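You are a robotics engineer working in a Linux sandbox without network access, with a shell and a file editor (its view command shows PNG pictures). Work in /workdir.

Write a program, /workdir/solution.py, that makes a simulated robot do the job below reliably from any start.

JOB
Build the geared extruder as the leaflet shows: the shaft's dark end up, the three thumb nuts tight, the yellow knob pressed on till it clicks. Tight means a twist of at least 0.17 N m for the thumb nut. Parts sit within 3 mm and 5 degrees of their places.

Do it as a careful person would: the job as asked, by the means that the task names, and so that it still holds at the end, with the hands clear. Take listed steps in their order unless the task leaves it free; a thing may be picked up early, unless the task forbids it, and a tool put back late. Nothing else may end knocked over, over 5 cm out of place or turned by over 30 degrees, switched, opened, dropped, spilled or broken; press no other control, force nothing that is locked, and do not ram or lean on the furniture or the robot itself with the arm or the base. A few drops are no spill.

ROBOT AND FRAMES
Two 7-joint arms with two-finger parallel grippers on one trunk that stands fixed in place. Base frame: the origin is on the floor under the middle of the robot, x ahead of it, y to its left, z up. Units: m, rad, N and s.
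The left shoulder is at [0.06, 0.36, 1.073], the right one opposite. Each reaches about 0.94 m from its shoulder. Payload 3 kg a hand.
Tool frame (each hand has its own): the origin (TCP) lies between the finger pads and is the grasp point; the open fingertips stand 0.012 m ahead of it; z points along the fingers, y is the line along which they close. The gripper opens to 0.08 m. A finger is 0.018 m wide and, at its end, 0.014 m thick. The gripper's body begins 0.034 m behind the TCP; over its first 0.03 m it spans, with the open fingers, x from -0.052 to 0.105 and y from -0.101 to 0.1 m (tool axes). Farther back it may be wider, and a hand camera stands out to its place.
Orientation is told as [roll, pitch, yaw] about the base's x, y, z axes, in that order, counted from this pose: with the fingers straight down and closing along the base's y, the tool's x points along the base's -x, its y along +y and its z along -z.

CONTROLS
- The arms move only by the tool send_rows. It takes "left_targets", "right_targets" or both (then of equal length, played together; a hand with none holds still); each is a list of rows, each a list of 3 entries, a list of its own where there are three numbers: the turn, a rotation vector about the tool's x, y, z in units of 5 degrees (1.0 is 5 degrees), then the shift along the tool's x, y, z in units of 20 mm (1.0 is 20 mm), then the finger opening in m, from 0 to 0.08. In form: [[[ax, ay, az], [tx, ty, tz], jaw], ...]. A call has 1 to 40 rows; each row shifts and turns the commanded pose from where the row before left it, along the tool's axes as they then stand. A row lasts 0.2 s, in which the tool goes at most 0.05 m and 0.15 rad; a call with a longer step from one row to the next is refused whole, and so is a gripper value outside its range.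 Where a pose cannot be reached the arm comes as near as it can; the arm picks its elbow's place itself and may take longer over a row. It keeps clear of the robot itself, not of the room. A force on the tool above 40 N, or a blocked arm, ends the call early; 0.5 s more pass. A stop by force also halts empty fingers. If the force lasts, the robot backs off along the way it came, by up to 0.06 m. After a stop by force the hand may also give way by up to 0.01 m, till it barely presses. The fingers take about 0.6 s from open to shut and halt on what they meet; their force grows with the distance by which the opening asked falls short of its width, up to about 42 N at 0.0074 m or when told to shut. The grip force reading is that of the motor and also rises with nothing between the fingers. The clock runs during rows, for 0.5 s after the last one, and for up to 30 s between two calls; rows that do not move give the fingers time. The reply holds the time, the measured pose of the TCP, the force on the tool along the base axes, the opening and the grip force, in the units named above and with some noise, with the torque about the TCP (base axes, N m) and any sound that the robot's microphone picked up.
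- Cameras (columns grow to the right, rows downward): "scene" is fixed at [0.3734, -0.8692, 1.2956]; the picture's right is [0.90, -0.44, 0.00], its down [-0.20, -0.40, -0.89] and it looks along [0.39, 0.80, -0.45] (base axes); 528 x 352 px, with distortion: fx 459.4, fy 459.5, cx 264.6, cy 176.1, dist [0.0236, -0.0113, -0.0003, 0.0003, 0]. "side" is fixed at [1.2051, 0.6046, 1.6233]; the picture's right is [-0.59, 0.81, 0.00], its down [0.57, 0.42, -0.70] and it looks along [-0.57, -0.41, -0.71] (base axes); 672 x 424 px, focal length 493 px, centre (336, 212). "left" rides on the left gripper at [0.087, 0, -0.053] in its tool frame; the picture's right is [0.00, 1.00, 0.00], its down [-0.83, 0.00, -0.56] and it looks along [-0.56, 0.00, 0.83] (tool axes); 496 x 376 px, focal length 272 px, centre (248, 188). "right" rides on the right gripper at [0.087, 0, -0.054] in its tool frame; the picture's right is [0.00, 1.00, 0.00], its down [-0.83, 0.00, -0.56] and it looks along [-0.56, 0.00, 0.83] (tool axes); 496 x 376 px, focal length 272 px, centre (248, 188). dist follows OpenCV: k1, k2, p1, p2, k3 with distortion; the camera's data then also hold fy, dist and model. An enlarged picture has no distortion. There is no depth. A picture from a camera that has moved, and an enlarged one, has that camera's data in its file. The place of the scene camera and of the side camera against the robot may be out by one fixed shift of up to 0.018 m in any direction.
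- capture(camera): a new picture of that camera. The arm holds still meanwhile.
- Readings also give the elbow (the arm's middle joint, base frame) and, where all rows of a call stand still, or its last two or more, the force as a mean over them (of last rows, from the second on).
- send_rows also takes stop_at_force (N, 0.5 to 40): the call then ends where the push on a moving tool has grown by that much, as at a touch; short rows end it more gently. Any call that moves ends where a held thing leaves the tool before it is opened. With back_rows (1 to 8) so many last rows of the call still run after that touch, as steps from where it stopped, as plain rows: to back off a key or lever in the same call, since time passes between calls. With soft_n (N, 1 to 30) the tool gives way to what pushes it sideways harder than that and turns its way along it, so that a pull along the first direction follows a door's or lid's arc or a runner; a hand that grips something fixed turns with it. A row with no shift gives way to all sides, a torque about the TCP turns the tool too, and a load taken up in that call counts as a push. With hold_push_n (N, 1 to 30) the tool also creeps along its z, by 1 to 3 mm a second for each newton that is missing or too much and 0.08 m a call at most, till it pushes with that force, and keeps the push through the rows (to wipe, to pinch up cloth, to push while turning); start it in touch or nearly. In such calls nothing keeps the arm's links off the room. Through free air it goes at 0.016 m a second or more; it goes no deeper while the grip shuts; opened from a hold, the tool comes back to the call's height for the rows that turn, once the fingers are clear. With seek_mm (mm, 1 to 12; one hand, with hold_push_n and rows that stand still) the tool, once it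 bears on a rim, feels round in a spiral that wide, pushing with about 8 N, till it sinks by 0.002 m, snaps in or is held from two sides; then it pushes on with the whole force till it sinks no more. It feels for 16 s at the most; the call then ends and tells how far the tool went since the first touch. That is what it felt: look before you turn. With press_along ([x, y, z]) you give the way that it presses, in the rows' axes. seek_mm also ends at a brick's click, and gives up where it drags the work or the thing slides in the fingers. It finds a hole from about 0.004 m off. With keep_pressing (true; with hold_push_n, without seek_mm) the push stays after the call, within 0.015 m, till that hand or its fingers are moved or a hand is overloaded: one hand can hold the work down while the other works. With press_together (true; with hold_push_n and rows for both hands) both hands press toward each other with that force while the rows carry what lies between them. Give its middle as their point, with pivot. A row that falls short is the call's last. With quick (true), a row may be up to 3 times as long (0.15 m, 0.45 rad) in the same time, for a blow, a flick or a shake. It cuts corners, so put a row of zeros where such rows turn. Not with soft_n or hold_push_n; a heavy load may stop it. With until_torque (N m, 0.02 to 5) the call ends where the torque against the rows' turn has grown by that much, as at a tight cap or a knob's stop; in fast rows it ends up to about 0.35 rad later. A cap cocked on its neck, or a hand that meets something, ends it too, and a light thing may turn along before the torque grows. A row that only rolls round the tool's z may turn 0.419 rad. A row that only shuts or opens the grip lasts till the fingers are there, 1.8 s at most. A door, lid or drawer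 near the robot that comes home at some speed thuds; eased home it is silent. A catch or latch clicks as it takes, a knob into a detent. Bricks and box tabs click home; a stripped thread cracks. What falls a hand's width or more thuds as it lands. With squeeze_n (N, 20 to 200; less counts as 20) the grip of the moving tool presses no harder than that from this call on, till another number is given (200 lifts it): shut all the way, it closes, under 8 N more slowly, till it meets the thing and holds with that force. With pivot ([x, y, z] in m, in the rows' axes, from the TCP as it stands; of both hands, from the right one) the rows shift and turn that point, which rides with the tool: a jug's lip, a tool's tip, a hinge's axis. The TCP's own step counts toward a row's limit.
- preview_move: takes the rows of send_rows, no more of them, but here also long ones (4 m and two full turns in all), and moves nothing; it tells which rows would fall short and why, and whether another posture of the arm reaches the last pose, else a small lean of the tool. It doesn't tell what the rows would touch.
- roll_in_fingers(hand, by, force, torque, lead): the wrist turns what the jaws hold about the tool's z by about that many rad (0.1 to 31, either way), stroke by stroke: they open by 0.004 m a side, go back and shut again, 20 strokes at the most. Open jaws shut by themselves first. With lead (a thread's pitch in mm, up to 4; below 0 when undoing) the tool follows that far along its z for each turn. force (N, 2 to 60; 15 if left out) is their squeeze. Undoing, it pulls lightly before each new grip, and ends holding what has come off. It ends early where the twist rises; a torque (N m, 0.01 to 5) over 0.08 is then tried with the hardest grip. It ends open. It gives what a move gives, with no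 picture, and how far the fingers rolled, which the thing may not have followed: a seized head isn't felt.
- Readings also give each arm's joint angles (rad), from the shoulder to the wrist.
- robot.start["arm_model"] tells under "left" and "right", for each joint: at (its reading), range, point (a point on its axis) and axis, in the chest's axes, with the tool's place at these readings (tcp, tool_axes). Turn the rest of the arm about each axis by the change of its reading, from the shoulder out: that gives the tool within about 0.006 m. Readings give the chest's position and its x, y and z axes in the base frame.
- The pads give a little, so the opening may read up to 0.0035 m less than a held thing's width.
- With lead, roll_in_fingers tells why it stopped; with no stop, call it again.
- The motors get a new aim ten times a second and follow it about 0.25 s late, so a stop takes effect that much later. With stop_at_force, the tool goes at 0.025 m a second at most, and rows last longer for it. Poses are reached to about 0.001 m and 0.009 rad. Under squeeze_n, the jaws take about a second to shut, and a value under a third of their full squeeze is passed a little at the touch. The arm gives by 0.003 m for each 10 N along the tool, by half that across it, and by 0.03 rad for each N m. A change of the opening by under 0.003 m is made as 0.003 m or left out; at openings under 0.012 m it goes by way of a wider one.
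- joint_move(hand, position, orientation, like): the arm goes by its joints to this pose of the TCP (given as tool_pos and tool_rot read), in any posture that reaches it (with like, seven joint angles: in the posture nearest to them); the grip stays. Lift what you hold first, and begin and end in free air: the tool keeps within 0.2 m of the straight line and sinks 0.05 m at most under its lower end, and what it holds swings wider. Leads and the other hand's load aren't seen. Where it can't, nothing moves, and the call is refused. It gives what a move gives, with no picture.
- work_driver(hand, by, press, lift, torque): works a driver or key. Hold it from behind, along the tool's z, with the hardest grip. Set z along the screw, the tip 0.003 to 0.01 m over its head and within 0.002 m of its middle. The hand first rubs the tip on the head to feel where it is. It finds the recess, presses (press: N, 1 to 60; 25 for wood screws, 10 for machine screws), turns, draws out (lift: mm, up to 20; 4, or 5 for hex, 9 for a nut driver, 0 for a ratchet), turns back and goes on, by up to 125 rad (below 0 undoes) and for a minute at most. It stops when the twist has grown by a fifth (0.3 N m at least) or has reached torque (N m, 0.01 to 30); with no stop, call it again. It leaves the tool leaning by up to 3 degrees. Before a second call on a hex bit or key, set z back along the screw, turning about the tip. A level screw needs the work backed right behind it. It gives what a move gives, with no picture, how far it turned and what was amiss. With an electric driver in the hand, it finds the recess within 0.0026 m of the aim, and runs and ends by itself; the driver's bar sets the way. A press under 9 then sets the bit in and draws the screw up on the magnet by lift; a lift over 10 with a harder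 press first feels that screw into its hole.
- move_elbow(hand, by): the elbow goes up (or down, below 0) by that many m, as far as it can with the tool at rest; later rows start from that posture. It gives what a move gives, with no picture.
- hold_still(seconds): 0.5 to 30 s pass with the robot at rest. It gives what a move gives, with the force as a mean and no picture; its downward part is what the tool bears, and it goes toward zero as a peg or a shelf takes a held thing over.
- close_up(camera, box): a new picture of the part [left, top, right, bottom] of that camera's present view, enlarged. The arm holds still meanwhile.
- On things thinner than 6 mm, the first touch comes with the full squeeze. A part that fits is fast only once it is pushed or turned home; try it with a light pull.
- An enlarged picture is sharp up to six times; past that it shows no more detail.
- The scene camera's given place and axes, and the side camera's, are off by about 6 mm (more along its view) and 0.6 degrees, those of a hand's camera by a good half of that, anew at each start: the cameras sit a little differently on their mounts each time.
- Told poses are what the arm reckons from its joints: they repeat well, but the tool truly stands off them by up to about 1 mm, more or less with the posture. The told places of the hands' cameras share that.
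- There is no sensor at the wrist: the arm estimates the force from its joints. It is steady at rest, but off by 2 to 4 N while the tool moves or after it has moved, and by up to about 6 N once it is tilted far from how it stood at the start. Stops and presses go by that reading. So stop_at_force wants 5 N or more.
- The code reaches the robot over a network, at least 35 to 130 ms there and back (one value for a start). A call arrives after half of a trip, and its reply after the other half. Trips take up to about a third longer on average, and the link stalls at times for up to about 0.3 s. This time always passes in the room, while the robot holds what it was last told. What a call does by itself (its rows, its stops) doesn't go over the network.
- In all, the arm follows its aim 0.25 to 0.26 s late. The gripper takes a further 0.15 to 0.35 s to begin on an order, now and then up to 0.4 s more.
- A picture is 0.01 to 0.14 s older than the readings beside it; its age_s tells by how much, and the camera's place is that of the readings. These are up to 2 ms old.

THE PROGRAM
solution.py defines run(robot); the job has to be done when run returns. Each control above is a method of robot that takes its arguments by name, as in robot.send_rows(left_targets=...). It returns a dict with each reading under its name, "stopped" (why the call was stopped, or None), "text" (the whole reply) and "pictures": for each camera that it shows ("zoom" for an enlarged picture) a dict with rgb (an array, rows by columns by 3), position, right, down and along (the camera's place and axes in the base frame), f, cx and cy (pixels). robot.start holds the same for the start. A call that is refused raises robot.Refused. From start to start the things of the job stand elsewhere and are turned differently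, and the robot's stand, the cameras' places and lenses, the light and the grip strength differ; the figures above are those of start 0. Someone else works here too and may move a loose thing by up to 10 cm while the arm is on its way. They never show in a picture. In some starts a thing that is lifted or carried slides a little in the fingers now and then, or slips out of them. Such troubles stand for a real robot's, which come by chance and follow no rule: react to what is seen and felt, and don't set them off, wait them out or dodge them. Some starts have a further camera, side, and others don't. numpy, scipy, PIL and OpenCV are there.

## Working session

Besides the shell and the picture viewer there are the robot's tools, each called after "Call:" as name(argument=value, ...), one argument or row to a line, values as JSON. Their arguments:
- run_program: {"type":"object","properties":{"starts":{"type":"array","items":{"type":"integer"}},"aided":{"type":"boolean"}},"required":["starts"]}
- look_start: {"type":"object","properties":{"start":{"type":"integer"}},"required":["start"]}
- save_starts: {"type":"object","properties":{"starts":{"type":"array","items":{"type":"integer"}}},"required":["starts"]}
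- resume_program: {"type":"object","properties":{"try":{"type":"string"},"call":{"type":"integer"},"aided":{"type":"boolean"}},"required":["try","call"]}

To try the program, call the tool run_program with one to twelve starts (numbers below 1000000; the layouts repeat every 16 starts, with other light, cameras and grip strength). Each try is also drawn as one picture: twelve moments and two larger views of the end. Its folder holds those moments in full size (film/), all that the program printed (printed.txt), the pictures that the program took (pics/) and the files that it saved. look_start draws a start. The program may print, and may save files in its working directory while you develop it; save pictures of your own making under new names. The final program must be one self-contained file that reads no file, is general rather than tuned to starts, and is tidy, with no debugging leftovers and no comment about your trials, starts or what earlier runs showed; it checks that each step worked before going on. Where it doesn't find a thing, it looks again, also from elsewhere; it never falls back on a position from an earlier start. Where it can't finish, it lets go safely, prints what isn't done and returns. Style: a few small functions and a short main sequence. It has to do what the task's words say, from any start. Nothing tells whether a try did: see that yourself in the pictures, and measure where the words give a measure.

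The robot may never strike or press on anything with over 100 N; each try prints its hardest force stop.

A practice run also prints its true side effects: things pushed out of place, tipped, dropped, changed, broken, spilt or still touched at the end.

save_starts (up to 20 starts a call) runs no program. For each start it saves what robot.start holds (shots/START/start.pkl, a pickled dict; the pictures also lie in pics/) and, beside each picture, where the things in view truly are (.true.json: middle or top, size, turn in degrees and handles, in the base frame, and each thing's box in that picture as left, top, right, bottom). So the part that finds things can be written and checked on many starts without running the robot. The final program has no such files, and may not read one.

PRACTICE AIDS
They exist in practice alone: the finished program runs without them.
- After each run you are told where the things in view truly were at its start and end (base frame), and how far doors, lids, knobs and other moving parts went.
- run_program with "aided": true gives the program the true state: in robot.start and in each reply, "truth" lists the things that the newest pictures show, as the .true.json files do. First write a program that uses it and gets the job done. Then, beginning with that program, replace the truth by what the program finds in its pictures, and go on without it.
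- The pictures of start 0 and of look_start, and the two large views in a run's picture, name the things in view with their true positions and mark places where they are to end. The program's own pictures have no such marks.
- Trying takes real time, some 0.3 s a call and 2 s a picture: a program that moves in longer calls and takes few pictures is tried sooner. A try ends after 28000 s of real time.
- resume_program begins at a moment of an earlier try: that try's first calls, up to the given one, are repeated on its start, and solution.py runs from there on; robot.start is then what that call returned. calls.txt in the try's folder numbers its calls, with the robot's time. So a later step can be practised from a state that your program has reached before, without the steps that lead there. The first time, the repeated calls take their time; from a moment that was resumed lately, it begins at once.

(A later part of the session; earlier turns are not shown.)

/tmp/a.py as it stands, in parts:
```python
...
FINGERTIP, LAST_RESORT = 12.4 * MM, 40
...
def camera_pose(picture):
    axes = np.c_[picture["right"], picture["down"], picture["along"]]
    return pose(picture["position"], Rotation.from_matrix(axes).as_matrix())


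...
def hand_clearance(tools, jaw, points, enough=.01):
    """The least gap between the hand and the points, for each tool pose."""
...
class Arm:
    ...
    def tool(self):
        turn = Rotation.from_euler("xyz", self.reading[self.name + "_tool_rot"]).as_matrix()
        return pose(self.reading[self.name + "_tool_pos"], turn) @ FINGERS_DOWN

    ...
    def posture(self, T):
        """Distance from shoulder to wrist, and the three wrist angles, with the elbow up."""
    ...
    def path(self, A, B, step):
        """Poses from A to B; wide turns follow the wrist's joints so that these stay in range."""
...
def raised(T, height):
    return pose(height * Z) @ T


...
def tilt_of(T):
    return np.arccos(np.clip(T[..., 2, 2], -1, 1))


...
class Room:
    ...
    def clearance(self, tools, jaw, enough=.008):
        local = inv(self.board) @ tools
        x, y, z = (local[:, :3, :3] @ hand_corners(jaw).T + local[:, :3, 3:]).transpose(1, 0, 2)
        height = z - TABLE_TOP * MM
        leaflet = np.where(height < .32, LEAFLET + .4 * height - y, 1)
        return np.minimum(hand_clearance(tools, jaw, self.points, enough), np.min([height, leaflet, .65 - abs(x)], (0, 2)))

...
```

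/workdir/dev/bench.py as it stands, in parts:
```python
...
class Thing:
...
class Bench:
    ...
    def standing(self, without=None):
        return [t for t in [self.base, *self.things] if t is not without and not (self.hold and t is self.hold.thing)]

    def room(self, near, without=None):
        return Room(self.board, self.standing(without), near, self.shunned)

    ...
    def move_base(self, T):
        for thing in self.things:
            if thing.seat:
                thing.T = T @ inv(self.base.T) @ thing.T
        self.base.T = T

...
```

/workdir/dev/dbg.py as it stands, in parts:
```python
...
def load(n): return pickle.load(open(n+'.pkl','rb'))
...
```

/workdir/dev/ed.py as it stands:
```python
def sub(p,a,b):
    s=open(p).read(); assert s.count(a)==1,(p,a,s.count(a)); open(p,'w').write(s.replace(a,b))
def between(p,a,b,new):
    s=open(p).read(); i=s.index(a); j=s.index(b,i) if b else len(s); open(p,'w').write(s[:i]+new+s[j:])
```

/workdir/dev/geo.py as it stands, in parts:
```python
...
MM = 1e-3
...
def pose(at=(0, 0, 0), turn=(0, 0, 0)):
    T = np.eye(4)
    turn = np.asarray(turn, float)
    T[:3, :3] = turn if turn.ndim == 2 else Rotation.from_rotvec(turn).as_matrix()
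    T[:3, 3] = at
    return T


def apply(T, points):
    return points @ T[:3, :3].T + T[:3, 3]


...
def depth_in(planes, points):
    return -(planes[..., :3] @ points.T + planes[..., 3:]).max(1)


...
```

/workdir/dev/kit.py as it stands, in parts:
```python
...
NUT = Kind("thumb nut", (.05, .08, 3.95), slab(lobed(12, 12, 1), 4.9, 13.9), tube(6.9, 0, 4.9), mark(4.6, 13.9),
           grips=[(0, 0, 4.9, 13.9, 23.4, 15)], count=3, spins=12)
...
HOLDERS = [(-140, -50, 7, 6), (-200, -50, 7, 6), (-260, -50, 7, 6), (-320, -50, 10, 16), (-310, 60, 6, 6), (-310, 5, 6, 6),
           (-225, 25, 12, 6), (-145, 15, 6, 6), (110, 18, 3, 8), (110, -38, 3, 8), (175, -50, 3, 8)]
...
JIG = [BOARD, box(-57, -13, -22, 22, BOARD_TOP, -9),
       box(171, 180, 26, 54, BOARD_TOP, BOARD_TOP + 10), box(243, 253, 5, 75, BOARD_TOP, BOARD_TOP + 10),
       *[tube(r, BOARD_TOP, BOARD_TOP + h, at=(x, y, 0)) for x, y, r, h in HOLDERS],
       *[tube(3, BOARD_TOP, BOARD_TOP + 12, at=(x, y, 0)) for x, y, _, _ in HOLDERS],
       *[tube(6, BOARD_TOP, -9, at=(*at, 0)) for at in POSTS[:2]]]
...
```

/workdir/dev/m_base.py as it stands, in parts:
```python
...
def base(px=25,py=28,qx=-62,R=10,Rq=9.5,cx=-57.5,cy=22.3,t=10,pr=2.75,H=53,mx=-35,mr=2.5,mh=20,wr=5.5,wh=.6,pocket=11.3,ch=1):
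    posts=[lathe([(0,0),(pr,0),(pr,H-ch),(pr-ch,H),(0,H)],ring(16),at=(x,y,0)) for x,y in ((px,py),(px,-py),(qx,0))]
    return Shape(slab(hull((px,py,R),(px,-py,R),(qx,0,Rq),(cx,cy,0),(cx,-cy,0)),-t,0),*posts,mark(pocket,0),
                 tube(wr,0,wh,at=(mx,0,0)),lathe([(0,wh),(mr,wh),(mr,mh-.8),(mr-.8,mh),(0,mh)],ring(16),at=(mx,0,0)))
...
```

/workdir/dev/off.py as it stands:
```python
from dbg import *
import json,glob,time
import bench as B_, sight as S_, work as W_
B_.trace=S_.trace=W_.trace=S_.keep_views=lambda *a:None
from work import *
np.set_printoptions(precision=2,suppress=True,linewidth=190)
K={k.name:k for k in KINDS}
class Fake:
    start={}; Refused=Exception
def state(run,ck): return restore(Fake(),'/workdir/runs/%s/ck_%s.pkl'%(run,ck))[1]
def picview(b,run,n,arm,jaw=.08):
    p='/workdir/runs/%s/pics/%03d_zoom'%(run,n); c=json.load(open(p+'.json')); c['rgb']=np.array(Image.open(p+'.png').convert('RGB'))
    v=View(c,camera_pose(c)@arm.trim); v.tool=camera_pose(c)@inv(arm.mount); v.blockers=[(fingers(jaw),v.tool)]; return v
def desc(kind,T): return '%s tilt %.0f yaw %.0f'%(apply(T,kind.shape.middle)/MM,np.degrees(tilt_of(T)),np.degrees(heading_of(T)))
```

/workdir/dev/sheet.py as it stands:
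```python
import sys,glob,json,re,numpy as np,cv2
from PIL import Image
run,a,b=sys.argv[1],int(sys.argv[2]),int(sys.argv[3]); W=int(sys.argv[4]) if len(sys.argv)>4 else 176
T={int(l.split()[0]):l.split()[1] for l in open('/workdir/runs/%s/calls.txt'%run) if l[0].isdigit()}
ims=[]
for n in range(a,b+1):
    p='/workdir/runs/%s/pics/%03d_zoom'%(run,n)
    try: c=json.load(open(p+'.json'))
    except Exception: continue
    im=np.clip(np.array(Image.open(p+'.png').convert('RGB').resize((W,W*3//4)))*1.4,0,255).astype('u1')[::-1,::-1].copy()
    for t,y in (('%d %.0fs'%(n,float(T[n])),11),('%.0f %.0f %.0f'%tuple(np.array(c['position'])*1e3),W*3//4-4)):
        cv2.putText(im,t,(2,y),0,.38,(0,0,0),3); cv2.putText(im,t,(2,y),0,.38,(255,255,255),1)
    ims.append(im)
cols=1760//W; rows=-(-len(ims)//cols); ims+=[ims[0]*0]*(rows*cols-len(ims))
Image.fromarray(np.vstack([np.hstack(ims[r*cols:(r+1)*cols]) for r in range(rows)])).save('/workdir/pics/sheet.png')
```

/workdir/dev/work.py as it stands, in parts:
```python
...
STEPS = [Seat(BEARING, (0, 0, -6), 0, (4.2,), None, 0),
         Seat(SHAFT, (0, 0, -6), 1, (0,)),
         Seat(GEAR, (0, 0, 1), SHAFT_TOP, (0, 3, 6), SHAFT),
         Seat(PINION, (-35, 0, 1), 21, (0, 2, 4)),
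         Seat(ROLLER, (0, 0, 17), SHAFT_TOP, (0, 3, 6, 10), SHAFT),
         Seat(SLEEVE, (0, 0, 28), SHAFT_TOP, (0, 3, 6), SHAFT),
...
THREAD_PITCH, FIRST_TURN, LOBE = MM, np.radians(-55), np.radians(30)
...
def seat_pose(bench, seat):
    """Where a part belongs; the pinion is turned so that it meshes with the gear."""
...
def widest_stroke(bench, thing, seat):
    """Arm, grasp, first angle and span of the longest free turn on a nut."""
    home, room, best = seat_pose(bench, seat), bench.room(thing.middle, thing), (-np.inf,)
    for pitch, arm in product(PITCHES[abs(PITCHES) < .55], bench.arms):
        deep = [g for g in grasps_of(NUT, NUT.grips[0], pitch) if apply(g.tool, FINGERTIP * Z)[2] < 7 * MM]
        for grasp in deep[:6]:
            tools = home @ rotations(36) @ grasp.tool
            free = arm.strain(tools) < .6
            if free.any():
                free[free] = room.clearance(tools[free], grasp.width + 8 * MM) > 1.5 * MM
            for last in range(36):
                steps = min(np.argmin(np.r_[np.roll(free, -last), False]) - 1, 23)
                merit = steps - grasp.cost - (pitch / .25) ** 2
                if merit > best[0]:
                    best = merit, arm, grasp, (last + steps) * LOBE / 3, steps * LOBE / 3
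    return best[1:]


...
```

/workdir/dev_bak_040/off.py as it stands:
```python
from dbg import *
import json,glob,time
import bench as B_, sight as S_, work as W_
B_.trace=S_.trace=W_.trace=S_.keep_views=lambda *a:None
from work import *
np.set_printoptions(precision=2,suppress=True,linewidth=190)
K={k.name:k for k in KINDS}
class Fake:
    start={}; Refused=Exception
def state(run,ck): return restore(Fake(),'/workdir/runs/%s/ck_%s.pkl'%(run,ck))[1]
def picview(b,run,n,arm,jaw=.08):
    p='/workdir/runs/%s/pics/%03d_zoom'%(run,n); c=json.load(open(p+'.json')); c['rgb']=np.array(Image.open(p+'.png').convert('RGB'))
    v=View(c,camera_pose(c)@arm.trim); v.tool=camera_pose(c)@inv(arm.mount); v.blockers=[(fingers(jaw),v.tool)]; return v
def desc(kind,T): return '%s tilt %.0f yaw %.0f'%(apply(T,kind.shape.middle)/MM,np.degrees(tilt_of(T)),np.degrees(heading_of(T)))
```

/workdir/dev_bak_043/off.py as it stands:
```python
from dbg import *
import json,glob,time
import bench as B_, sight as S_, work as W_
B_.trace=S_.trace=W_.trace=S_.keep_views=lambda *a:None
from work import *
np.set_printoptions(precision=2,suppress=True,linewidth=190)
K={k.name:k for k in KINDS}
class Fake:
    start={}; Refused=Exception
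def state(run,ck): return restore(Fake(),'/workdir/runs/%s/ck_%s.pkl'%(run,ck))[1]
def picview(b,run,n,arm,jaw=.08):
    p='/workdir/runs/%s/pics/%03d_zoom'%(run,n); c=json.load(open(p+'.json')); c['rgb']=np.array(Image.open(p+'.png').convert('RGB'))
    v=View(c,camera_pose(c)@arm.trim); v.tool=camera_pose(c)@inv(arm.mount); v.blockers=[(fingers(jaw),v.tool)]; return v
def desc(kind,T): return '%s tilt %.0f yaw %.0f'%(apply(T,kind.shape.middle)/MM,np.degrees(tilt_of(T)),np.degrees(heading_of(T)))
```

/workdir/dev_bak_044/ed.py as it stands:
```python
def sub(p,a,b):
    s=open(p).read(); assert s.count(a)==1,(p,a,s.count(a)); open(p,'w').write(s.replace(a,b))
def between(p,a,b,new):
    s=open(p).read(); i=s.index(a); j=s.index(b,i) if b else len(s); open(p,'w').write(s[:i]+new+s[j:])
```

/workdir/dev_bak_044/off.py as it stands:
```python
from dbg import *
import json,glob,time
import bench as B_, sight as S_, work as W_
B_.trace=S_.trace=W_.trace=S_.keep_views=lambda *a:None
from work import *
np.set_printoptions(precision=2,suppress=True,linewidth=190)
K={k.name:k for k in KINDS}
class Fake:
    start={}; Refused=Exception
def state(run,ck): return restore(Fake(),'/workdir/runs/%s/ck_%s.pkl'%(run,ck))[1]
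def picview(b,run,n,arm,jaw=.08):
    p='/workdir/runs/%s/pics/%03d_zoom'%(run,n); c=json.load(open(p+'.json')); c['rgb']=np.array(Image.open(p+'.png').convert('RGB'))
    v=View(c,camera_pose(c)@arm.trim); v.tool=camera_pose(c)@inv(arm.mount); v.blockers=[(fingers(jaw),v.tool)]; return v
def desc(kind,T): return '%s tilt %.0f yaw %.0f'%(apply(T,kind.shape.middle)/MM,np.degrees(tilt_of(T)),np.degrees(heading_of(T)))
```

View /workdir/pics/sheet.png

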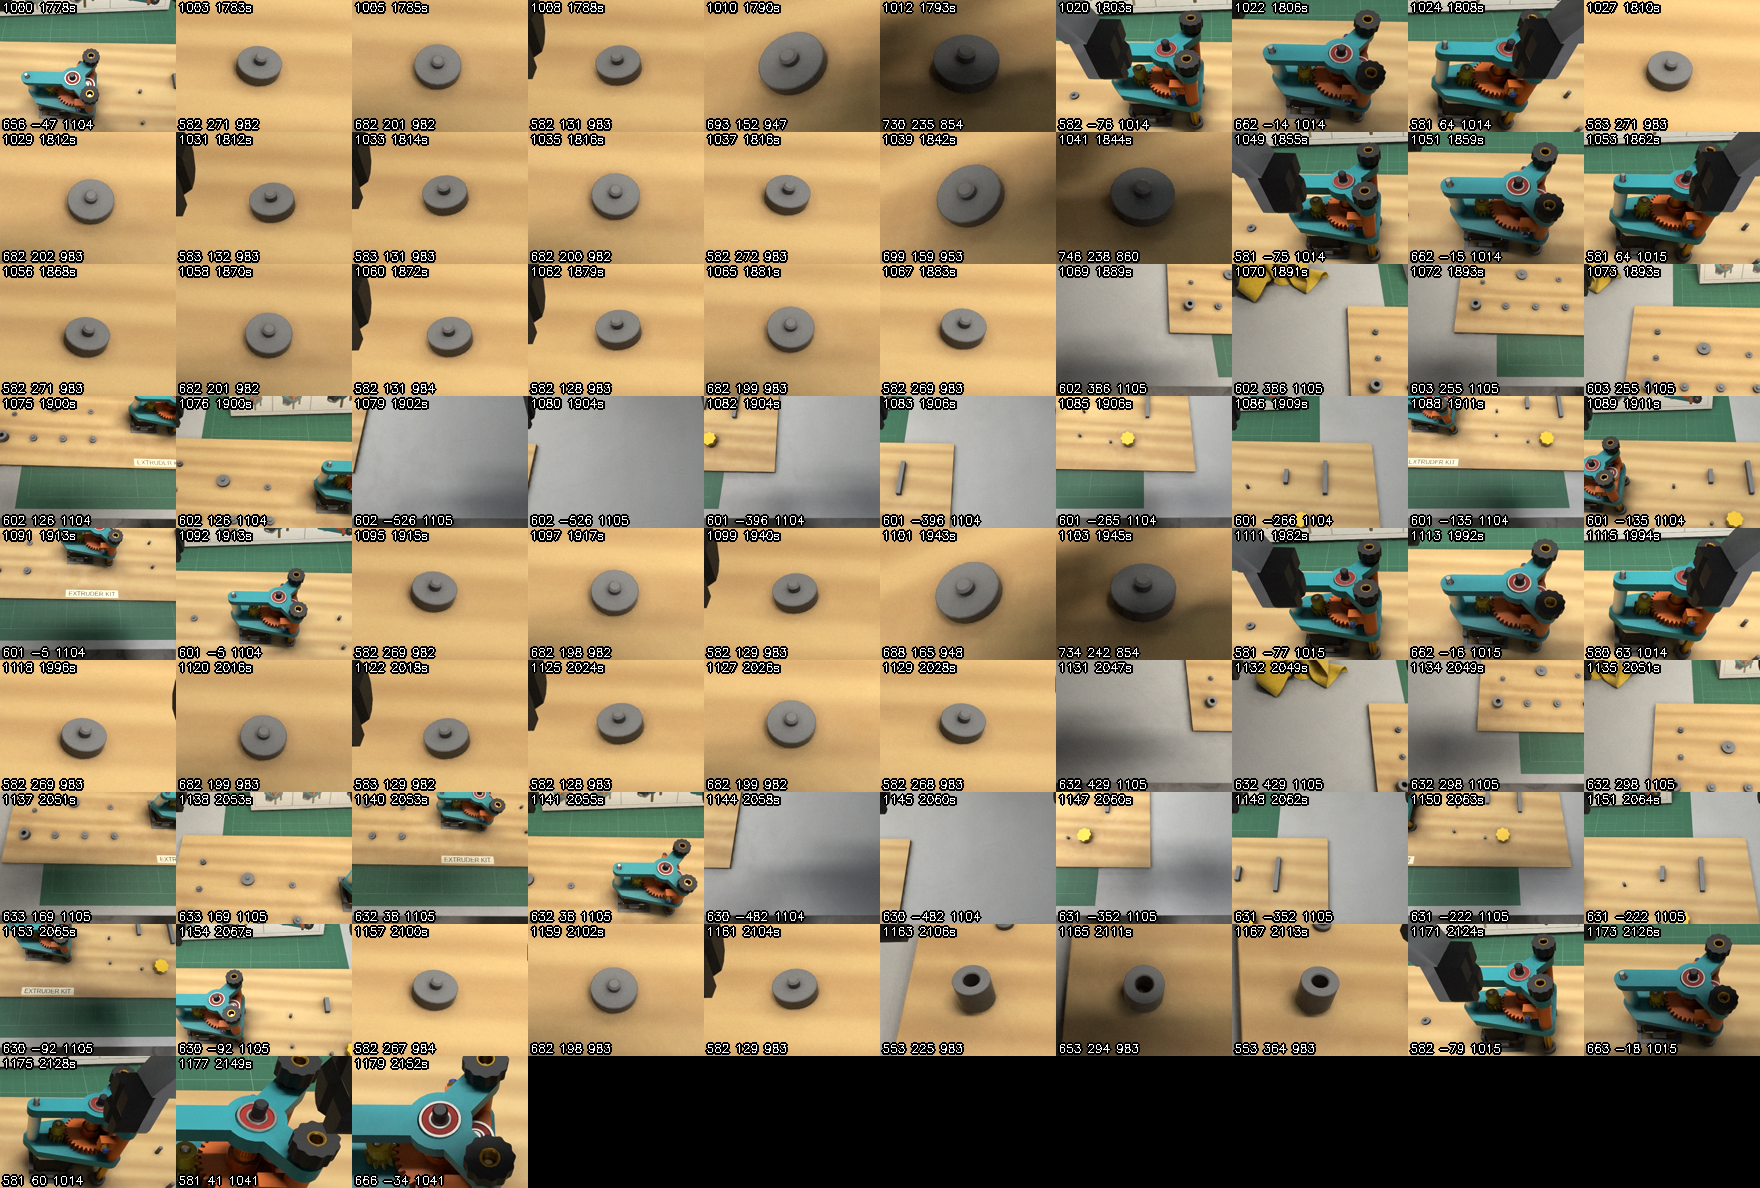

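```bash
cd /workdir/dev; cat > t_fix.py <<'E'
from off import *
def frac(board,kind,T):
    t=Thing(kind,T); core=apply(inv(board),.3*t.middle+.7*apply(T,kind.cloud))
    return (depth_in(np.array([p for _,p in JIG]),core)>0).any(0).mean()
worst={}
for f in sorted(glob.glob('/workdir/runs/04[013]*/ck_0.pkl')):
    c=pickle.load(open(f,'rb'))
    for n,T,_ in c['things']: worst[n]=max(worst.get(n,0),round(float(frac(c['base'],K[n],T)),2))
print(worst)
for f in sorted(glob.glob('/workdir/runs/04[013]*/v*.pkl')):
    if 'scan' in f: continue
    c=pickle.load(open(f,'rb')); w,s,T=c['found']
    if s<.4: continue
    b=pickle.load(open(f.rsplit('/',1)[0]+'/ck_0.pkl','rb'))['base'] if os.path.exists(f.rsplit('/',1)[0]+'/ck_0.pkl') else None
    if b is None: continue
    x=frac(b,K[c['kind']],T); m=apply(inv(b)@T,K[c['kind']].shape.middle)/MM; near=min(norm(m[:2]-h[:2]) for h in HOLDERS)
    if x>.33 or (near<5 and s<.62): print(f[14:],'%.2f score %.2f w %.0f'%(x,s,w),m,'tilt %.0f'%np.degrees(tilt_of(T)))
E
python3 t_fix.py | tail -50
python3 - <<'E'
import glob,re,numpy as np
for f in sorted(glob.glob('/workdir/runs/04[03]*/log.txt')):
    s=open(f).read(); out=[]; g=re.findall(r'lifted.* g(\d+)',s)[0]
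    for m in re.finditer(r'strokes (\w+) span (\d+) pitch (\d+)(.*?)seated',s,re.S):
        P=np.array([[float(x) for x in p.split()] for p in re.findall(r'_base score.* at \[(.*?)\]',m[4])]); d=P[-1]-P[0]
        out.append('%s s%s p%s n%d (%.0f %.0f)'%(m[1][0],m[2],m[3],m[4].count('stroked'),d[0],d[1]))
    if out: print(f[14:26],'y%.0f'%P[0,1],'g'+g,' | '.join(out))
E
```

```text
{'cover': 0, 'large gear': 0, 'idler bridge': 0.01, 'knob': 0.01, 'bearing': 0.17, 'thumb nut': 0, 'pinion': 0, 'brass roller': 0, 'nylon sleeve': 0.14, 'shaft': 0.17, 'long spacer': 0.1}
040_start90/v022_nut.pkl 1.00 score 0.46 w 8 [-224.67   24.44  -49.09] tilt 2
041_start1/v071_sleeve.pkl 1.00 score 0.55 w 11 [-139.87  -50.37  -46.1 ] tilt 0
041_start1/v073_sleeve.pkl 1.00 score 0.70 w 1 [-319.56  -46.11  -39.61] tilt 60
041_start1/v077_sleeve.pkl 0.41 score 0.45 w 10 [-14.09 -92.94 -48.5 ] tilt 54
041_start1/v091_sleeve.pkl 1.00 score 0.42 w 9 [  1.23 -93.94 -53.5 ] tilt 0
041_start1/v092_sleeve.pkl 1.00 score 0.53 w 10 [-139.99  -50.14  -46.17] tilt 0
041_start1/v093_sleeve.pkl 1.00 score 0.42 w 8 [-29.05 -94.6  -53.03] tilt 0
041_start1/v094_sleeve.pkl 0.56 score 0.45 w 10 [-27.76 -95.84 -49.99] tilt 55
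041_start14/v073_sleeve.pkl 0.58 score 0.44 w 6 [-27.21 -94.81 -50.12] tilt 54
041_start14/v076_sleeve.pkl 1.00 score 0.57 w 5 [-139.66  -50.02  -46.87] tilt 6
041_start14/v084_sleeve.pkl 0.55 score 0.45 w 7 [-27.05 -94.81 -50.  ] tilt 54
041_start14/v086_sleeve.pkl 0.59 score 0.41 w 4 [ 33.43 -95.3  -50.47] tilt 54
041_start14/v088_sleeve.pkl 1.00 score 0.61 w 5 [-139.69  -49.61  -47.35] tilt 8
041_start14/v089_sleeve.pkl 1.00 score 0.42 w 7 [-47.32 -93.89 -52.43] tilt 0
041_start14/v097_sleeve.pkl 0.56 score 0.45 w 9 [  3.98 -95.77 -50.  ] tilt 54
041_start14/v098_sleeve.pkl 1.00 score 0.42 w 7 [  1.64 -94.52 -52.71] tilt 3
041_start14/v104_sleeve.pkl 1.00 score 0.62 w 8 [-139.66  -50.03  -46.73] tilt 2
041_start4/v025_sleeve.pkl 0.57 score 0.42 w 7 [ -5.76 -93.46 -49.83] tilt 71
041_start4/v027_sleeve.pkl 0.43 score 0.43 w 8 [  2.08 -95.75 -48.8 ] tilt 54
041_start4/v028_sleeve.pkl 1.00 score 0.43 w 9 [-36.12 -93.96 -52.59] tilt 0
041_start4/v030_sleeve.pkl 0.45 score 0.44 w 9 [-28.55 -95.94 -48.83] tilt 54
043_start109/v209_nut.pkl 1.00 score 0.44 w 5 [-224.79   25.18  -49.6 ] tilt 0
043_start109/v215_nut.pkl 0.96 score 0.43 w 5 [-47.3  -14.   -34.02] tilt 1
043_start109/v216_nut.pkl 0.72 score 0.42 w 7 [-50.86 -14.47 -37.01] tilt 178
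043_start109/v227_nut.pkl 1.00 score 0.47 w 9 [-224.8    25.11  -49.72] tilt 0
043_start116/v026_sleeve.pkl 0.42 score 0.44 w 8 [  3.2  -95.92 -48.68] tilt 55
043_start120/v030_sleeve.pkl 1.00 score 0.40 w 5 [  2.34 -93.59 -53.11] tilt 3
040_start103 y-15 g26 r s100 p16 n38 (-0 1) | r s230 p0 n14 (0 -0) | l s140 p8 n24 (0 -1)
040_start104 y-115 g23 r s230 p0 n13 (0 0) | r s230 p0 n13 (0 -1) | r s150 p8 n21 (0 -0)
040_start108 y-19 g36 r s90 p16 n42 (-0 -3) | r s230 p0 n13 (0 0) | l s140 p8 n25 (0 -0)
040_start82/ y-115 g43 r s230 p0 n17 (0 2) | r s230 p8 n14 (1 -0) | r s140 p8 n23 (0 -2)
040_start85/ y-16 g40 r s60 p22 n66 (-0 -1) | r s230 p0 n14 (-0 1) | l s140 p8 n23 (-0 -0)
040_start90/ y-66 g35 r s110 p8 n30 (0 0) | r s230 p0 n13 (0 0) | l s120 p16 n26 (-0 1)
040_start91/ y-66 g34 r s130 p12 n24 (-2 0) | r s230 p0 n13 (-0 0) | l s120 p16 n29 (0 0)
040_start95/ y-114 g38 r s150 p4 n21 (0 0) | r s230 p0 n14 (0 1) | r s150 p12 n24 (0 -0)
040_start97/ y-113 g44 r s230 p0 n12 (0 1) | r s230 p0 n15 (0 0) | r s150 p12 n22 (0 -1)
040_start99/ y85 g36 l s110 p16 n30 (-1 1) | l s230 p0 n14 (-1 0) | l s230 p0 n13 (-0 0)
043_start109 y34 g30 l s80 p22 n57 (-1 0) | l s230 p0 n15 (0 1)
043_start112 y-18 g44 r s90 p16 n47 (1 -2) | r s230 p0 n16 (0 0) | l s140 p8 n23 (0 -0)
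043_start113 y-116 g37 r s230 p0 n14 (-1 -0) | r s160 p8 n21 (0 0) | r s150 p4 n20 (0 0)
043_start114 y-114 g31 r s160 p4 n20 (-0 0) | r s230 p0 n14 (0 1) | r s150 p12 n22 (1 -0)
043_start116 y-115 g44 r s230 p0 n13 (-0 2) | r s130 p0 n23 (-0 -1) | r s160 p8 n22 (-0 1)
043_start119 y-18 g33 r s100 p16 n34 (-0 -1) | r s230 p0 n14 (-0 -1) | l s140 p8 n25 (2 -2)
043_start120 y-115 g26 r s230 p0 n13 (-0 -0) | r s130 p0 n27 (-0 0) | r s150 p8 n21 (0 -0)
043_start121 y-17 g28 r s100 p16 n35 (0 -1) | r s230 p0 n14 (0 -0) | l s140 p8 n25 (1 -0)
043_start122 y-65 g42 r s130 p12 n22 (-0 0) | r s130 p0 n29 (0 1) | l s120 p16 n33 (-0 -2)
043_start123 y-63 g33 r s130 p12 n22 (-1 0) | r s230 p0 n14 (-0 0) | l s120 p16 n28 (-1 0)
043_start125 y39 g29 l s90 p22 n43 (0 3) | l s230 p0 n13 (-1 1) | l s230 p0 n13 (-0 0)
043_start126 y-15 g32 r s100 p16 n34 (-1 -1) | r s230 p0 n14 (0 0) | l s140 p8 n25 (1 -1)
```

```bash
cd /workdir; python3 dev/sheet.py 044_start128 545 860
```

```text
(no output)
```

View /workdir/pics/sheet.png

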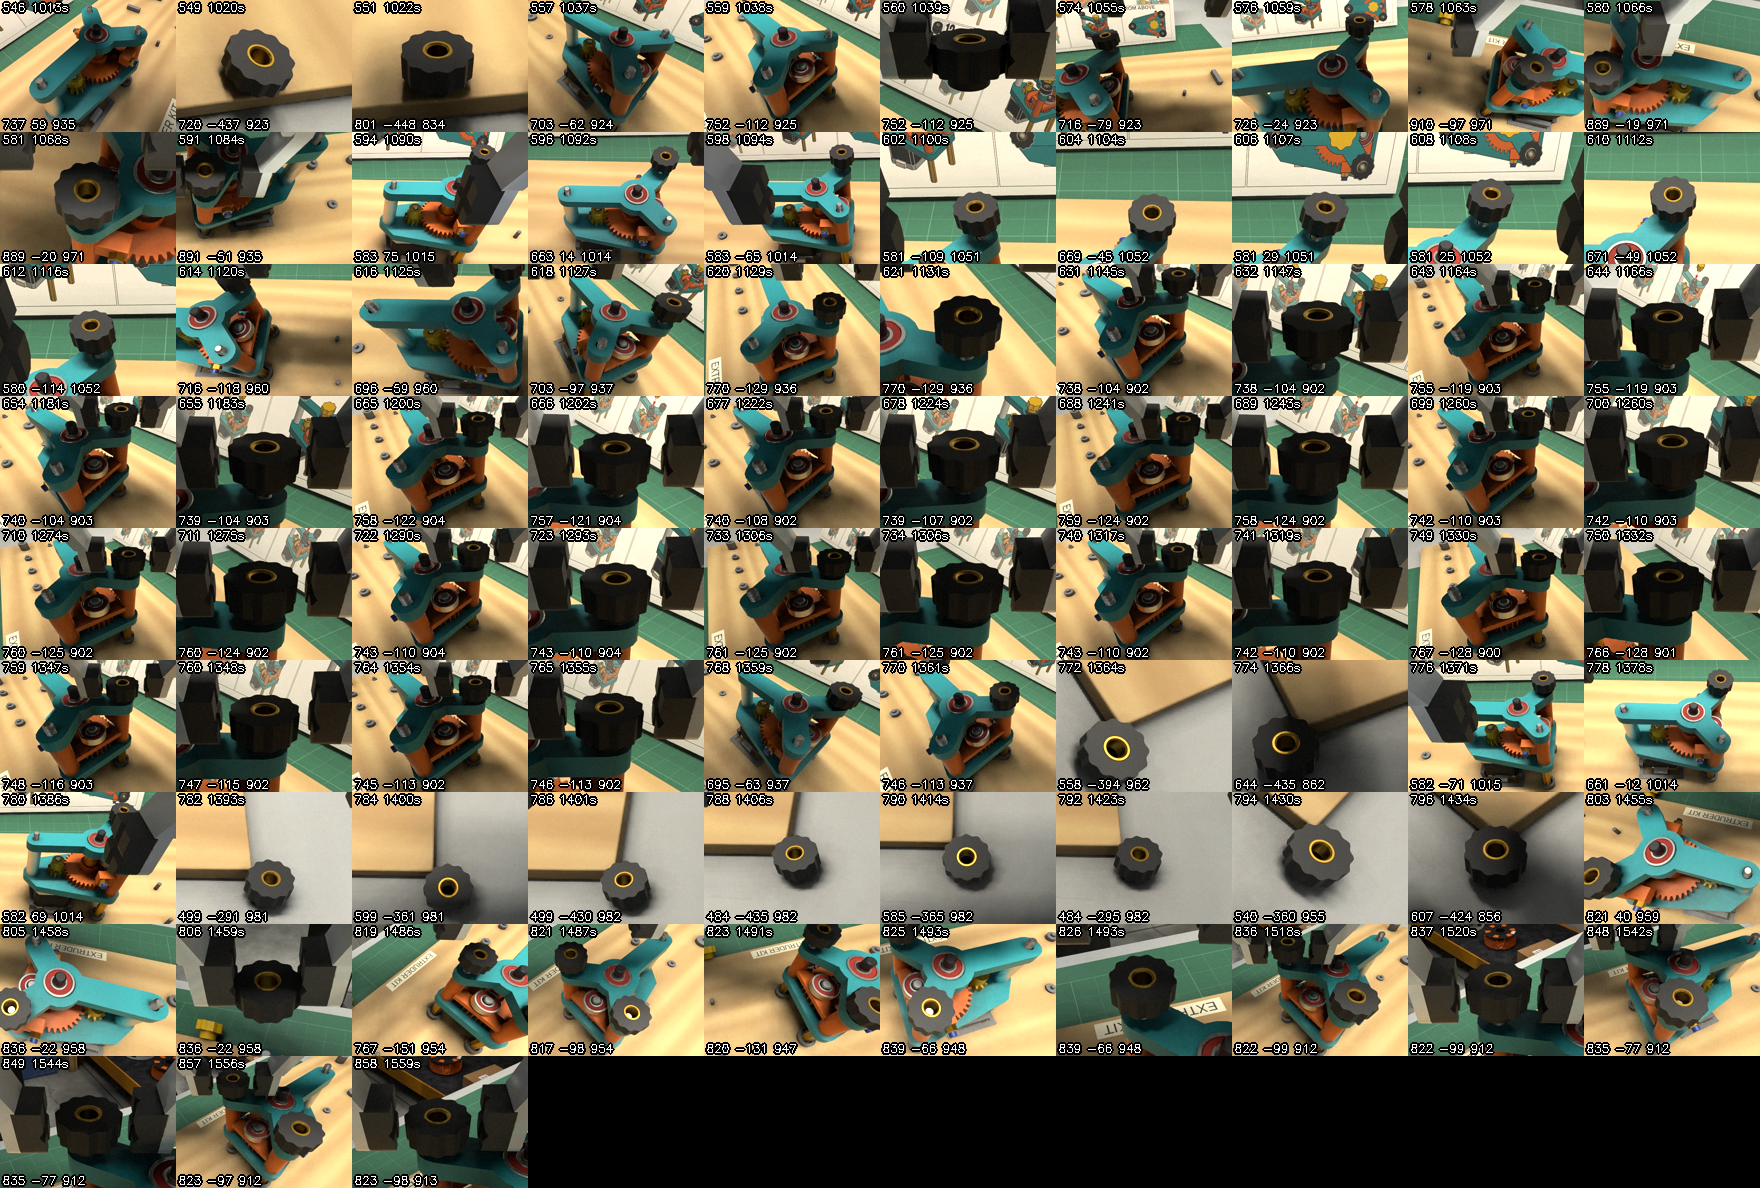

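```bash
cd /workdir/dev; cat > t_arc.py <<'E'
from off import *
b=state('043_start126',12); t=[x for x in b.things if x.kind is NUT and x.seat][0]; seat=t.seat; B0=b.base.T.copy(); print(B0[:3,3])
for dx,dy in ((-3,0),(0,0),(1,1),(2,0),(2,2),(3,2),(4,3),(6,4)):
    b.move_base(pose((dx*MM,dy*MM,0))@B0); arm,g,st,sp=widest_stroke(b,t,seat); home=seat_pose(b,seat)
    T=np.array([home@pose(turn=a*Z)@g.tool for a in np.linspace(st,st-sp,5)])
    print(dx,dy,arm.name,'span %.0f pitch %.0f'%(np.degrees(sp),np.degrees(np.arcsin(g.tool[2,0]))),'cam',(T[0]@arm.mount)[:3,3],'clear',b.room(t.middle,t).clearance(T,g.width+.008)/MM)
    print('    ',*[np.round(p,3).tolist() for p in arm.posture(T)])
arm=b.arms[1]
for run,ns in (('044_start128',(581,591,631)),('044_start133',range(560,830))):
  for n in ns:
    p='/workdir/runs/%s/pics/%03d_zoom.json'%(run,n)
    if os.path.exists(p):
        c=json.load(open(p)); T=camera_pose(c)@inv(arm.mount)
        if T[2,3]<.87 and c['f']<800 or run[-1]=='8': print(run,n,T[:3,3]/MM,np.round(arm.posture(T),3).tolist(),round(c['f']))
E
python3 t_arc.py
```

```text
[ 0.8  -0.02  0.8 ]
-3 0 right span 100 pitch -16 cam [ 0.79 -0.14  0.89] clear [3.31 2.23 1.56 2.48 3.15]
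     [0.703, 0.687, 0.681, 0.685, 0.7] [0.267, 0.175, 0.006, -0.169, -0.272] [0.977, 0.795, 0.724, 0.778, 0.945] [-1.083, -0.599, -0.039, 0.527, 1.022]
0 0 right span 100 pitch -16 cam [ 0.8  -0.14  0.89] clear [3.31 2.23 1.56 2.48 3.15]
     [0.705, 0.69, 0.683, 0.688, 0.702] [0.265, 0.174, 0.007, -0.166, -0.269] [0.994, 0.807, 0.735, 0.789, 0.96] [-1.079, -0.598, -0.041, 0.523, 1.016]
1 1 right span 90 pitch -16 cam [ 0.78 -0.13  0.89] clear [1.97 1.83 1.54 2.46 3.15]
     [0.699, 0.688, 0.685, 0.69, 0.704] [0.238, 0.129, -0.03, -0.18, -0.267] [0.912, 0.778, 0.741, 0.807, 0.967] [-0.895, -0.435, 0.075, 0.575, 1.015]
2 0 right span 90 pitch -16 cam [ 0.78 -0.13  0.89] clear [1.97 1.83 1.54 2.46 3.15]
     [0.7, 0.688, 0.685, 0.691, 0.704] [0.237, 0.129, -0.03, -0.179, -0.267] [0.916, 0.781, 0.743, 0.809, 0.97] [-0.896, -0.436, 0.073, 0.573, 1.012]
2 2 right span 90 pitch -16 cam [ 0.78 -0.13  0.89] clear [1.97 1.83 1.54 2.46 3.15]
     [0.701, 0.689, 0.686, 0.692, 0.705] [0.236, 0.128, -0.031, -0.179, -0.266] [0.919, 0.784, 0.747, 0.813, 0.976] [-0.892, -0.433, 0.076, 0.575, 1.013]
3 2 right span 90 pitch -16 cam [ 0.78 -0.13  0.89] clear [1.97 1.83 1.54 2.46 3.15]
     [0.702, 0.69, 0.687, 0.693, 0.706] [0.235, 0.128, -0.03, -0.178, -0.265] [0.924, 0.788, 0.751, 0.817, 0.981] [-0.891, -0.433, 0.075, 0.573, 1.011]
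4 3 right span 80 pitch -16 cam [ 0.78 -0.13  0.89] clear [1.97 1.8  1.56 2.48 2.98]
     [0.703, 0.692, 0.688, 0.691, 0.7] [0.234, 0.142, 0.006, -0.134, -0.234] [0.931, 0.804, 0.755, 0.79, 0.903] [-0.889, -0.485, -0.038, 0.412, 0.824]
6 4 right span 80 pitch -16 cam [ 0.79 -0.13  0.89] clear [1.97 1.8  1.56 2.48 2.98]
     [0.705, 0.694, 0.69, 0.693, 0.703] [0.232, 0.141, 0.006, -0.132, -0.232] [0.944, 0.815, 0.765, 0.8, 0.916] [-0.885, -0.483, -0.038, 0.411, 0.821]
044_start128 581 [821.78 -38.96 896.63] [0.687, -0.063, 0.813, -2.961] 976
044_start128 591 [821.93 -39.16 860.41] [0.695, -0.207, 0.852, -2.421] 461
044_start128 631 [809.95 -43.66 861.46] [0.7, 0.044, 0.996, -0.322] 371
044_start133 640 [818.27 -37.93 860.05] [0.692, -0.248, 0.839, -2.348] 476
044_start133 641 [818.67 -38.61 859.86] [0.692, -0.246, 0.842, -2.343] 688
044_start133 651 [818.52 -43.88 861.62] [0.697, -0.062, 0.907, -2.876] 481
044_start133 652 [818.63 -44.   861.18] [0.697, -0.062, 0.909, -2.872] 726
044_start133 663 [810.82 -42.84 862.38] [0.677, -0.153, 0.739, -2.722] 481
044_start133 664 [810.83 -42.84 862.38] [0.677, -0.153, 0.739, -2.721] 732
044_start133 674 [811.3  -42.03 860.98] [0.686, -0.234, 0.824, -2.395] 476
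044_start133 675 [811.21 -41.62 860.89] [0.686, -0.234, 0.824, -2.393] 719
044_start133 685 [807.68 -44.12 861.15] [0.674, -0.135, 0.723, -2.739] 481
044_start133 686 [807.52 -43.95 860.99] [0.674, -0.134, 0.723, -2.737] 730
044_start133 696 [807.03 -42.54 859.6 ] [0.68, -0.24, 0.784, -2.406] 472
044_start133 697 [807.16 -42.12 860.12] [0.68, -0.238, 0.786, -2.403] 715
044_start133 708 [805.76 -43.34 861.3 ] [0.671, -0.156, 0.7, -2.709] 479
044_start133 709 [806.54 -43.91 861.17] [0.671, -0.155, 0.704, -2.706] 742
044_start133 719 [806.59 -42.81 861.47] [0.679, -0.237, 0.789, -2.397] 481
044_start133 720 [806.48 -42.64 861.4 ] [0.679, -0.237, 0.79, -2.395] 732
044_start133 730 [807.64 -43.79 860.83] [0.674, -0.128, 0.719, -2.759] 479
044_start133 731 [807.36 -44.48 860.54] [0.673, -0.128, 0.72, -2.755] 730
044_start133 742 [807.5  -43.94 861.47] [0.68, -0.214, 0.795, -2.434] 481
044_start133 743 [807.5  -43.93 861.5 ] [0.68, -0.214, 0.795, -2.432] 755
044_start133 753 [806.01 -45.36 860.75] [0.671, -0.144, 0.705, -2.718] 479
044_start133 754 [806.14 -45.67 860.18] [0.671, -0.144, 0.705, -2.714] 768
044_start133 764 [806.21 -45.08 861.16] [0.678, -0.241, 0.783, -2.361] 481
044_start133 765 [806.31 -45.11 860.97] [0.678, -0.24, 0.784, -2.36] 753
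044_start133 775 [805.06 -46.74 860.77] [0.669, -0.143, 0.691, -2.715] 481
044_start133 776 [805.23 -46.8  860.97] [0.669, -0.143, 0.692, -2.711] 782
044_start133 786 [804.35 -45.53 861.17] [0.675, -0.239, 0.769, -2.373] 479
044_start133 787 [804.75 -45.62 861.01] [0.676, -0.239, 0.771, -2.372] 759
044_start133 792 [804.2  -46.43 861.43] [0.668, -0.161, 0.691, -2.689] 481
044_start133 793 [804.06 -46.75 861.52] [0.668, -0.16, 0.693, -2.684] 790
044_start133 803 [804.35 -46.3  860.69] [0.675, -0.241, 0.762, -2.379] 476
044_start133 804 [804.72 -46.27 860.19] [0.675, -0.24, 0.765, -2.375] 748
044_start133 808 [804.95 -48.46 862.64] [0.669, -0.156, 0.699, -2.695] 484
044_start133 809 [804.89 -48.19 862.48] [0.669, -0.156, 0.701, -2.693] 788
044_start133 813 [803.93 -46.3  861.47] [0.676, -0.239, 0.778, -2.384] 481
044_start133 814 [804.27 -46.52 861.58] [0.676, -0.239, 0.78, -2.381] 764
044_start133 824 [804.79 -47.54 861.32] [0.678, -0.255, 0.8, -2.32] 483
044_start133 825 [804.66 -48.26 860.72] [0.678, -0.254, 0.8, -2.317] 748
```

```bash
cd /workdir/dev; cat > t_arc.py <<'E'
from off import *
b=state('043_start112',12); t=[x for x in b.things if x.kind is NUT and x.seat][0]; seat=t.seat; home=seat_pose(b,seat); P=W_.PITCHES
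for p in (12,16,22,29,-12,-16,-22,-29):
    W_.PITCHES=np.radians([p]); arm,g,st,sp=widest_stroke(b,t,seat)
    T=np.array([home@pose(turn=a*Z)@g.tool for a in np.linspace(st,st-sp,7)])
    print(p,arm.name,'span %.0f'%np.degrees(sp),'g %.1f'%g.cost,'merit %.1f'%(sp*3/LOBE-g.cost-(np.radians(p)/.25)**2),g.tool[:3,3]/MM,'spin',arm.posture(T).spin[[0,-1]],'stretch',np.round(arm.posture(T).stretch[[0,3,-1]],3).tolist())
    for o in b.standing(t):
        c=hand_clearance(T,g.width+.008,apply(o.T,o.kind.cloud),.02)/MM
        if c.min()<4: print('      ',o.kind.name,c)
print([r for r in pickle.load(open('/workdir/shots/0/start.pkl','rb'))['arm_model']['right']['range']])
E
python3 t_arc.py; grep -n "checkpoint 11 \|strokes" -A1 /workdir/runs/043_start112/log.txt | cut -c1-160 | head; sed -n '/checkpoint 11 /,/checkpoint 12 /p' /workdir/runs/043_start112/log.txt | grep "started\|stroked\|nut left" | head -14 | cut -c1-130
```

```text
12 right span 30 g 0.9 merit 1.4 [ 2.49  0.67 16.9 ] spin [-2.96 -2.36] stretch [0.696, 0.699, 0.705]
       cover [2.49 2.47 2.6  2.56 2.48 2.63 2.66]
       bearing [ 1.61  4.13  6.54  8.67 10.68 12.43 13.99]
16 right span 50 g 1.0 merit 2.8 [ 0.89  0.24 17.3 ] spin [-3.17 -2.12] stretch [0.685, 0.69, 0.704]
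       cover [2.31 2.51 2.35 2.6  2.67 2.9  4.04]
       bearing [ 1.54  3.4   7.53 11.19 14.33 16.33 18.05]
       shaft [ 3.68  8.13 11.75 14.94 17.36 19.74 20.  ]
22 right span 50 g 1.0 merit 1.6 [ 2.07  0.56 17.77] spin [-2.9  -1.84] stretch [0.668, 0.68, 0.703]
       cover [2.35 2.31 2.26 2.28 3.11 4.3  5.73]
29 right span 30 g 1.0 merit -2.1 [ 0.98  0.26 14.11] spin [-2.22 -1.71] stretch [0.666, 0.679, 0.697]
       cover [1.75 2.18 2.7  3.64 4.49 5.16 5.9 ]
-12 right span 30 g 0.9 merit 1.4 [-2.49 -0.67 16.9 ] spin [0.18 0.78] stretch [0.696, 0.699, 0.705]
       cover [2.49 2.47 2.6  2.56 2.48 2.63 2.66]
       bearing [ 1.61  4.13  6.54  8.67 10.68 12.43 13.99]
-16 right span 100 g 1.0 merit 7.8 [-0.89 -0.24 17.3 ] spin [-1.07  1.02] stretch [0.706, 0.685, 0.704]
       cover [3.36 2.39 2.4  2.31 2.35 2.67 4.04]
       bearing [ 5.24  2.64  1.72  1.54  7.53 14.33 18.05]
       shaft [ 2.    2.91  2.96  3.68 11.75 17.36 20.  ]
-22 right span 50 g 1.0 merit 1.6 [-2.07 -0.56 17.77] spin [0.24 1.3 ] stretch [0.668, 0.68, 0.703]
       cover [2.35 2.31 2.26 2.28 3.11 4.3  5.73]
-29 left span 50 g 0.9 merit 0.0 [-3.39 -0.91 14.11] spin [ 0.38 -1.01] stretch [0.688, 0.689, 0.705]
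       cover [2.   3.42 4.9  6.5  5.19 3.71 2.04]
[[-2.86234, 2.86234], [-1.72788, 1.72788], [-2.86234, 2.86234], [0.10472, 3.03687], [-2.86234, 2.86234], [-0.57596, 3.12414], [-3.64774, 2.07694]]
253:== checkpoint 11 call 517 t 951
254-wall 13:20:41
--
269:   strokes right span 90 pitch 16 [-0.89 -0.24 17.3 ]
270-    f108_base score 0.70 moved [ 0.05 -0.29 -0.15] turned [-0.  -0.1 -0.1] at [795.  -15.5 797.4] tilt 0.3
--
378:   strokes right span 230 pitch 0 [ 0.   0.  15.3]
379-    f143_base score 0.72 moved [ 0.27 -0.26  0.07] turned [-0.1  0.   0.1] at [796.  -18.5 797.6] tilt 0.1
--
448:   strokes left span 140 pitch 8 [-1.67 -0.45 16.43]
   started  [-1.8 -2.9  6.4] [ 0.1  0.8 64.8] F [-0.1, -2.6, 4.0] w 0.0217 g44 c535 t983 
   nut left 6.01 phase 14.9 score 0.66 [ 0.4 -0.2] c546 t996 13:21:45
   stroked  [0.3 0.5 0.3] [-0.2  0.1  0.3] F [-0.7, 0.4, -2.3] w 0.0319 g0 c549 t1005 
   stroked  [ 0.  -0.4 -0.1] [-0.1  0.   0.3] F [-0.4, 1.3, -2.5] w 0.0312 g0 c551 t1009 
   stroked  [0.2 1.1 0.6] [ 0.  -0.2  0.1] F [-1.2, 0.8, -1.6] w 0.0315 g0 c553 t1014 
   stroked  [ 0.4 -0.1  0.1] [-0.1  0.3  0.1] F [-0.6, -1.4, -2.0] w 0.0312 g0 c555 t1017 
   nut left 5.86 phase 29.6 score 0.68 [-0.3  0.2] c557 t1017 13:22:48
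   stroked  [ 0.5 -0.3  0.2] [ 0.1  0.2 -0. ] F [1.2, 0.6, -0.8] w 0.0312 g0 c560 t1025 
   stroked  [-0.1 -0.2  1. ] [ 0.1 -0.2  0.1] F [0.2, -0.6, -3.0] w 0.0319 g0 c562 t1030 
   stroked  [ 0.4 -0.8 -1. ] [0.2 0.1 0.4] F [0.0, 2.4, -1.6] w 0.0315 g0 c564 t1036 
   stroked  [-0.1  0.6  0.4] [ 0.1 -0.3  0.3] F [0.1, 2.4, -1.9] w 0.0312 g0 c566 t1040 
   nut left 4.81 phase 15.3 score 0.61 [-0.6  0.8] c568 t1040 13:24:12
   stroked  [-0.4 -0.5  0.3] [-0.1 -0.   0.2] F [0.0, -1.2, -1.7] w 0.0308 g0 c571 t1046 
   stroked  [ 0.4  0.4 -0.2] [ 0.4  0.1 -0.1] F [-0.9, -0.4, -0.3] w 0.0315 g0 c573 t1052 
```

```bash
cd /workdir/dev; cat > t_arc.py <<'E'
from off import *
for run in ('043_start112','043_start125','043_start122','043_start114'):
  b=state(run,12); t=[x for x in b.things if x.kind is NUT and x.seat][0]; seat=t.seat; home=seat_pose(b,seat); be=[x for x in b.things if x.seat is STEPS[10]][0]; T0=be.T
  for h in (0,.3,1.0):
    be.T=raised(T0,h*MM); t0=time.time(); arm,g,st,sp=widest_stroke(b,t,seat)
    T=np.array([home@pose(turn=a*Z)@g.tool for a in np.linspace(st,st-sp,7)])
    print(run,h,arm.name,'span %.0f pitch %.0f'%(np.degrees(sp),np.degrees(np.arcsin(g.tool[2,0]))),'g %.1f'%g.cost,'tip',apply(g.tool,FINGERTIP*Z)/MM,'spin',arm.posture(T).spin[[0,-1]],'%.1fs'%(time.time()-t0))
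E
python3 t_arc.py; python3 - <<'E'
from ed import *
sub('work.py',"for grasp in deep[:6]:","for grasp in deep[:14]:")
E
echo; python3 t_arc.py
```

```text
043_start112 0 right span 100 pitch -16 g 1.0 tip [2.41 0.65 5.38] spin [-1.07  1.02] 0.3s
043_start112 0.3 right span 40 pitch 16 g 0.9 tip [-0.    0.    5.38] spin [-2.94 -2.11] 0.2s
043_start112 1.0 right span 40 pitch 16 g 0.9 tip [-0.    0.    5.38] spin [-2.94 -2.11] 0.2s
043_start125 0 left span 90 pitch -22 g 1.0 tip [2.41 0.65 6.27] spin [ 1.1  -0.97] 0.2s
043_start125 0.3 left span 90 pitch -22 g 1.0 tip [2.41 0.65 6.27] spin [ 1.1  -0.97] 0.2s
043_start125 1.0 left span 80 pitch -22 g 1.0 tip [2.41 0.65 6.27] spin [ 0.92 -0.97] 0.2s
043_start122 0 right span 130 pitch -12 g 0.9 tip [0.   0.   4.77] spin [-1.26  1.29] 0.2s
043_start122 0.3 right span 110 pitch -8 g 0.9 tip [-0.    0.    5.65] spin [-1.03  1.06] 0.2s
043_start122 1.0 right span 110 pitch -8 g 0.9 tip [-0.    0.    5.65] spin [-1.03  1.06] 0.2s
043_start114 0 right span 230 pitch 0 g 0.8 tip [0.  0.  2.9] spin [-2.75  1.26] 0.2s
043_start114 0.3 right span 230 pitch 0 g 0.8 tip [0.  0.  4.4] spin [-2.75  1.26] 0.2s
043_start114 1.0 right span 230 pitch 0 g 0.8 tip [0.  0.  4.4] spin [-2.75  1.26] 0.2s

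043_start112 0 right span 120 pitch -22 g 1.0 tip [0.   0.   6.27] spin [-1.34  1.3 ] 0.5s
043_start112 0.3 right span 100 pitch -16 g 1.1 tip [0.   0.   6.88] spin [-1.07  1.03] 0.5s
043_start112 1.0 right span 100 pitch -16 g 1.1 tip [0.   0.   6.88] spin [-1.07  1.03] 0.5s
043_start125 0 left span 90 pitch -22 g 1.0 tip [2.41 0.65 6.27] spin [ 1.1  -0.97] 0.5s
043_start125 0.3 left span 90 pitch -22 g 1.0 tip [2.41 0.65 6.27] spin [ 1.1  -0.97] 0.5s
043_start125 1.0 left span 90 pitch -22 g 1.0 tip [0.   0.   6.27] spin [ 0.93 -1.15] 0.4s
043_start122 0 right span 130 pitch -12 g 0.9 tip [0.   0.   4.77] spin [-1.26  1.29] 0.5s
043_start122 0.3 right span 130 pitch -12 g 1.0 tip [0.   0.   6.27] spin [-1.26  1.29] 0.5s
043_start122 1.0 right span 130 pitch -12 g 1.0 tip [0.   0.   6.27] spin [-1.26  1.29] 0.5s
043_start114 0 right span 230 pitch 0 g 0.8 tip [0.  0.  2.9] spin [-2.75  1.26] 0.5s
043_start114 0.3 right span 230 pitch 0 g 0.8 tip [0.  0.  4.4] spin [-2.75  1.26] 0.5s
043_start114 1.0 right span 230 pitch 0 g 0.8 tip [0.  0.  4.4] spin [-2.75  1.26] 0.5s
```

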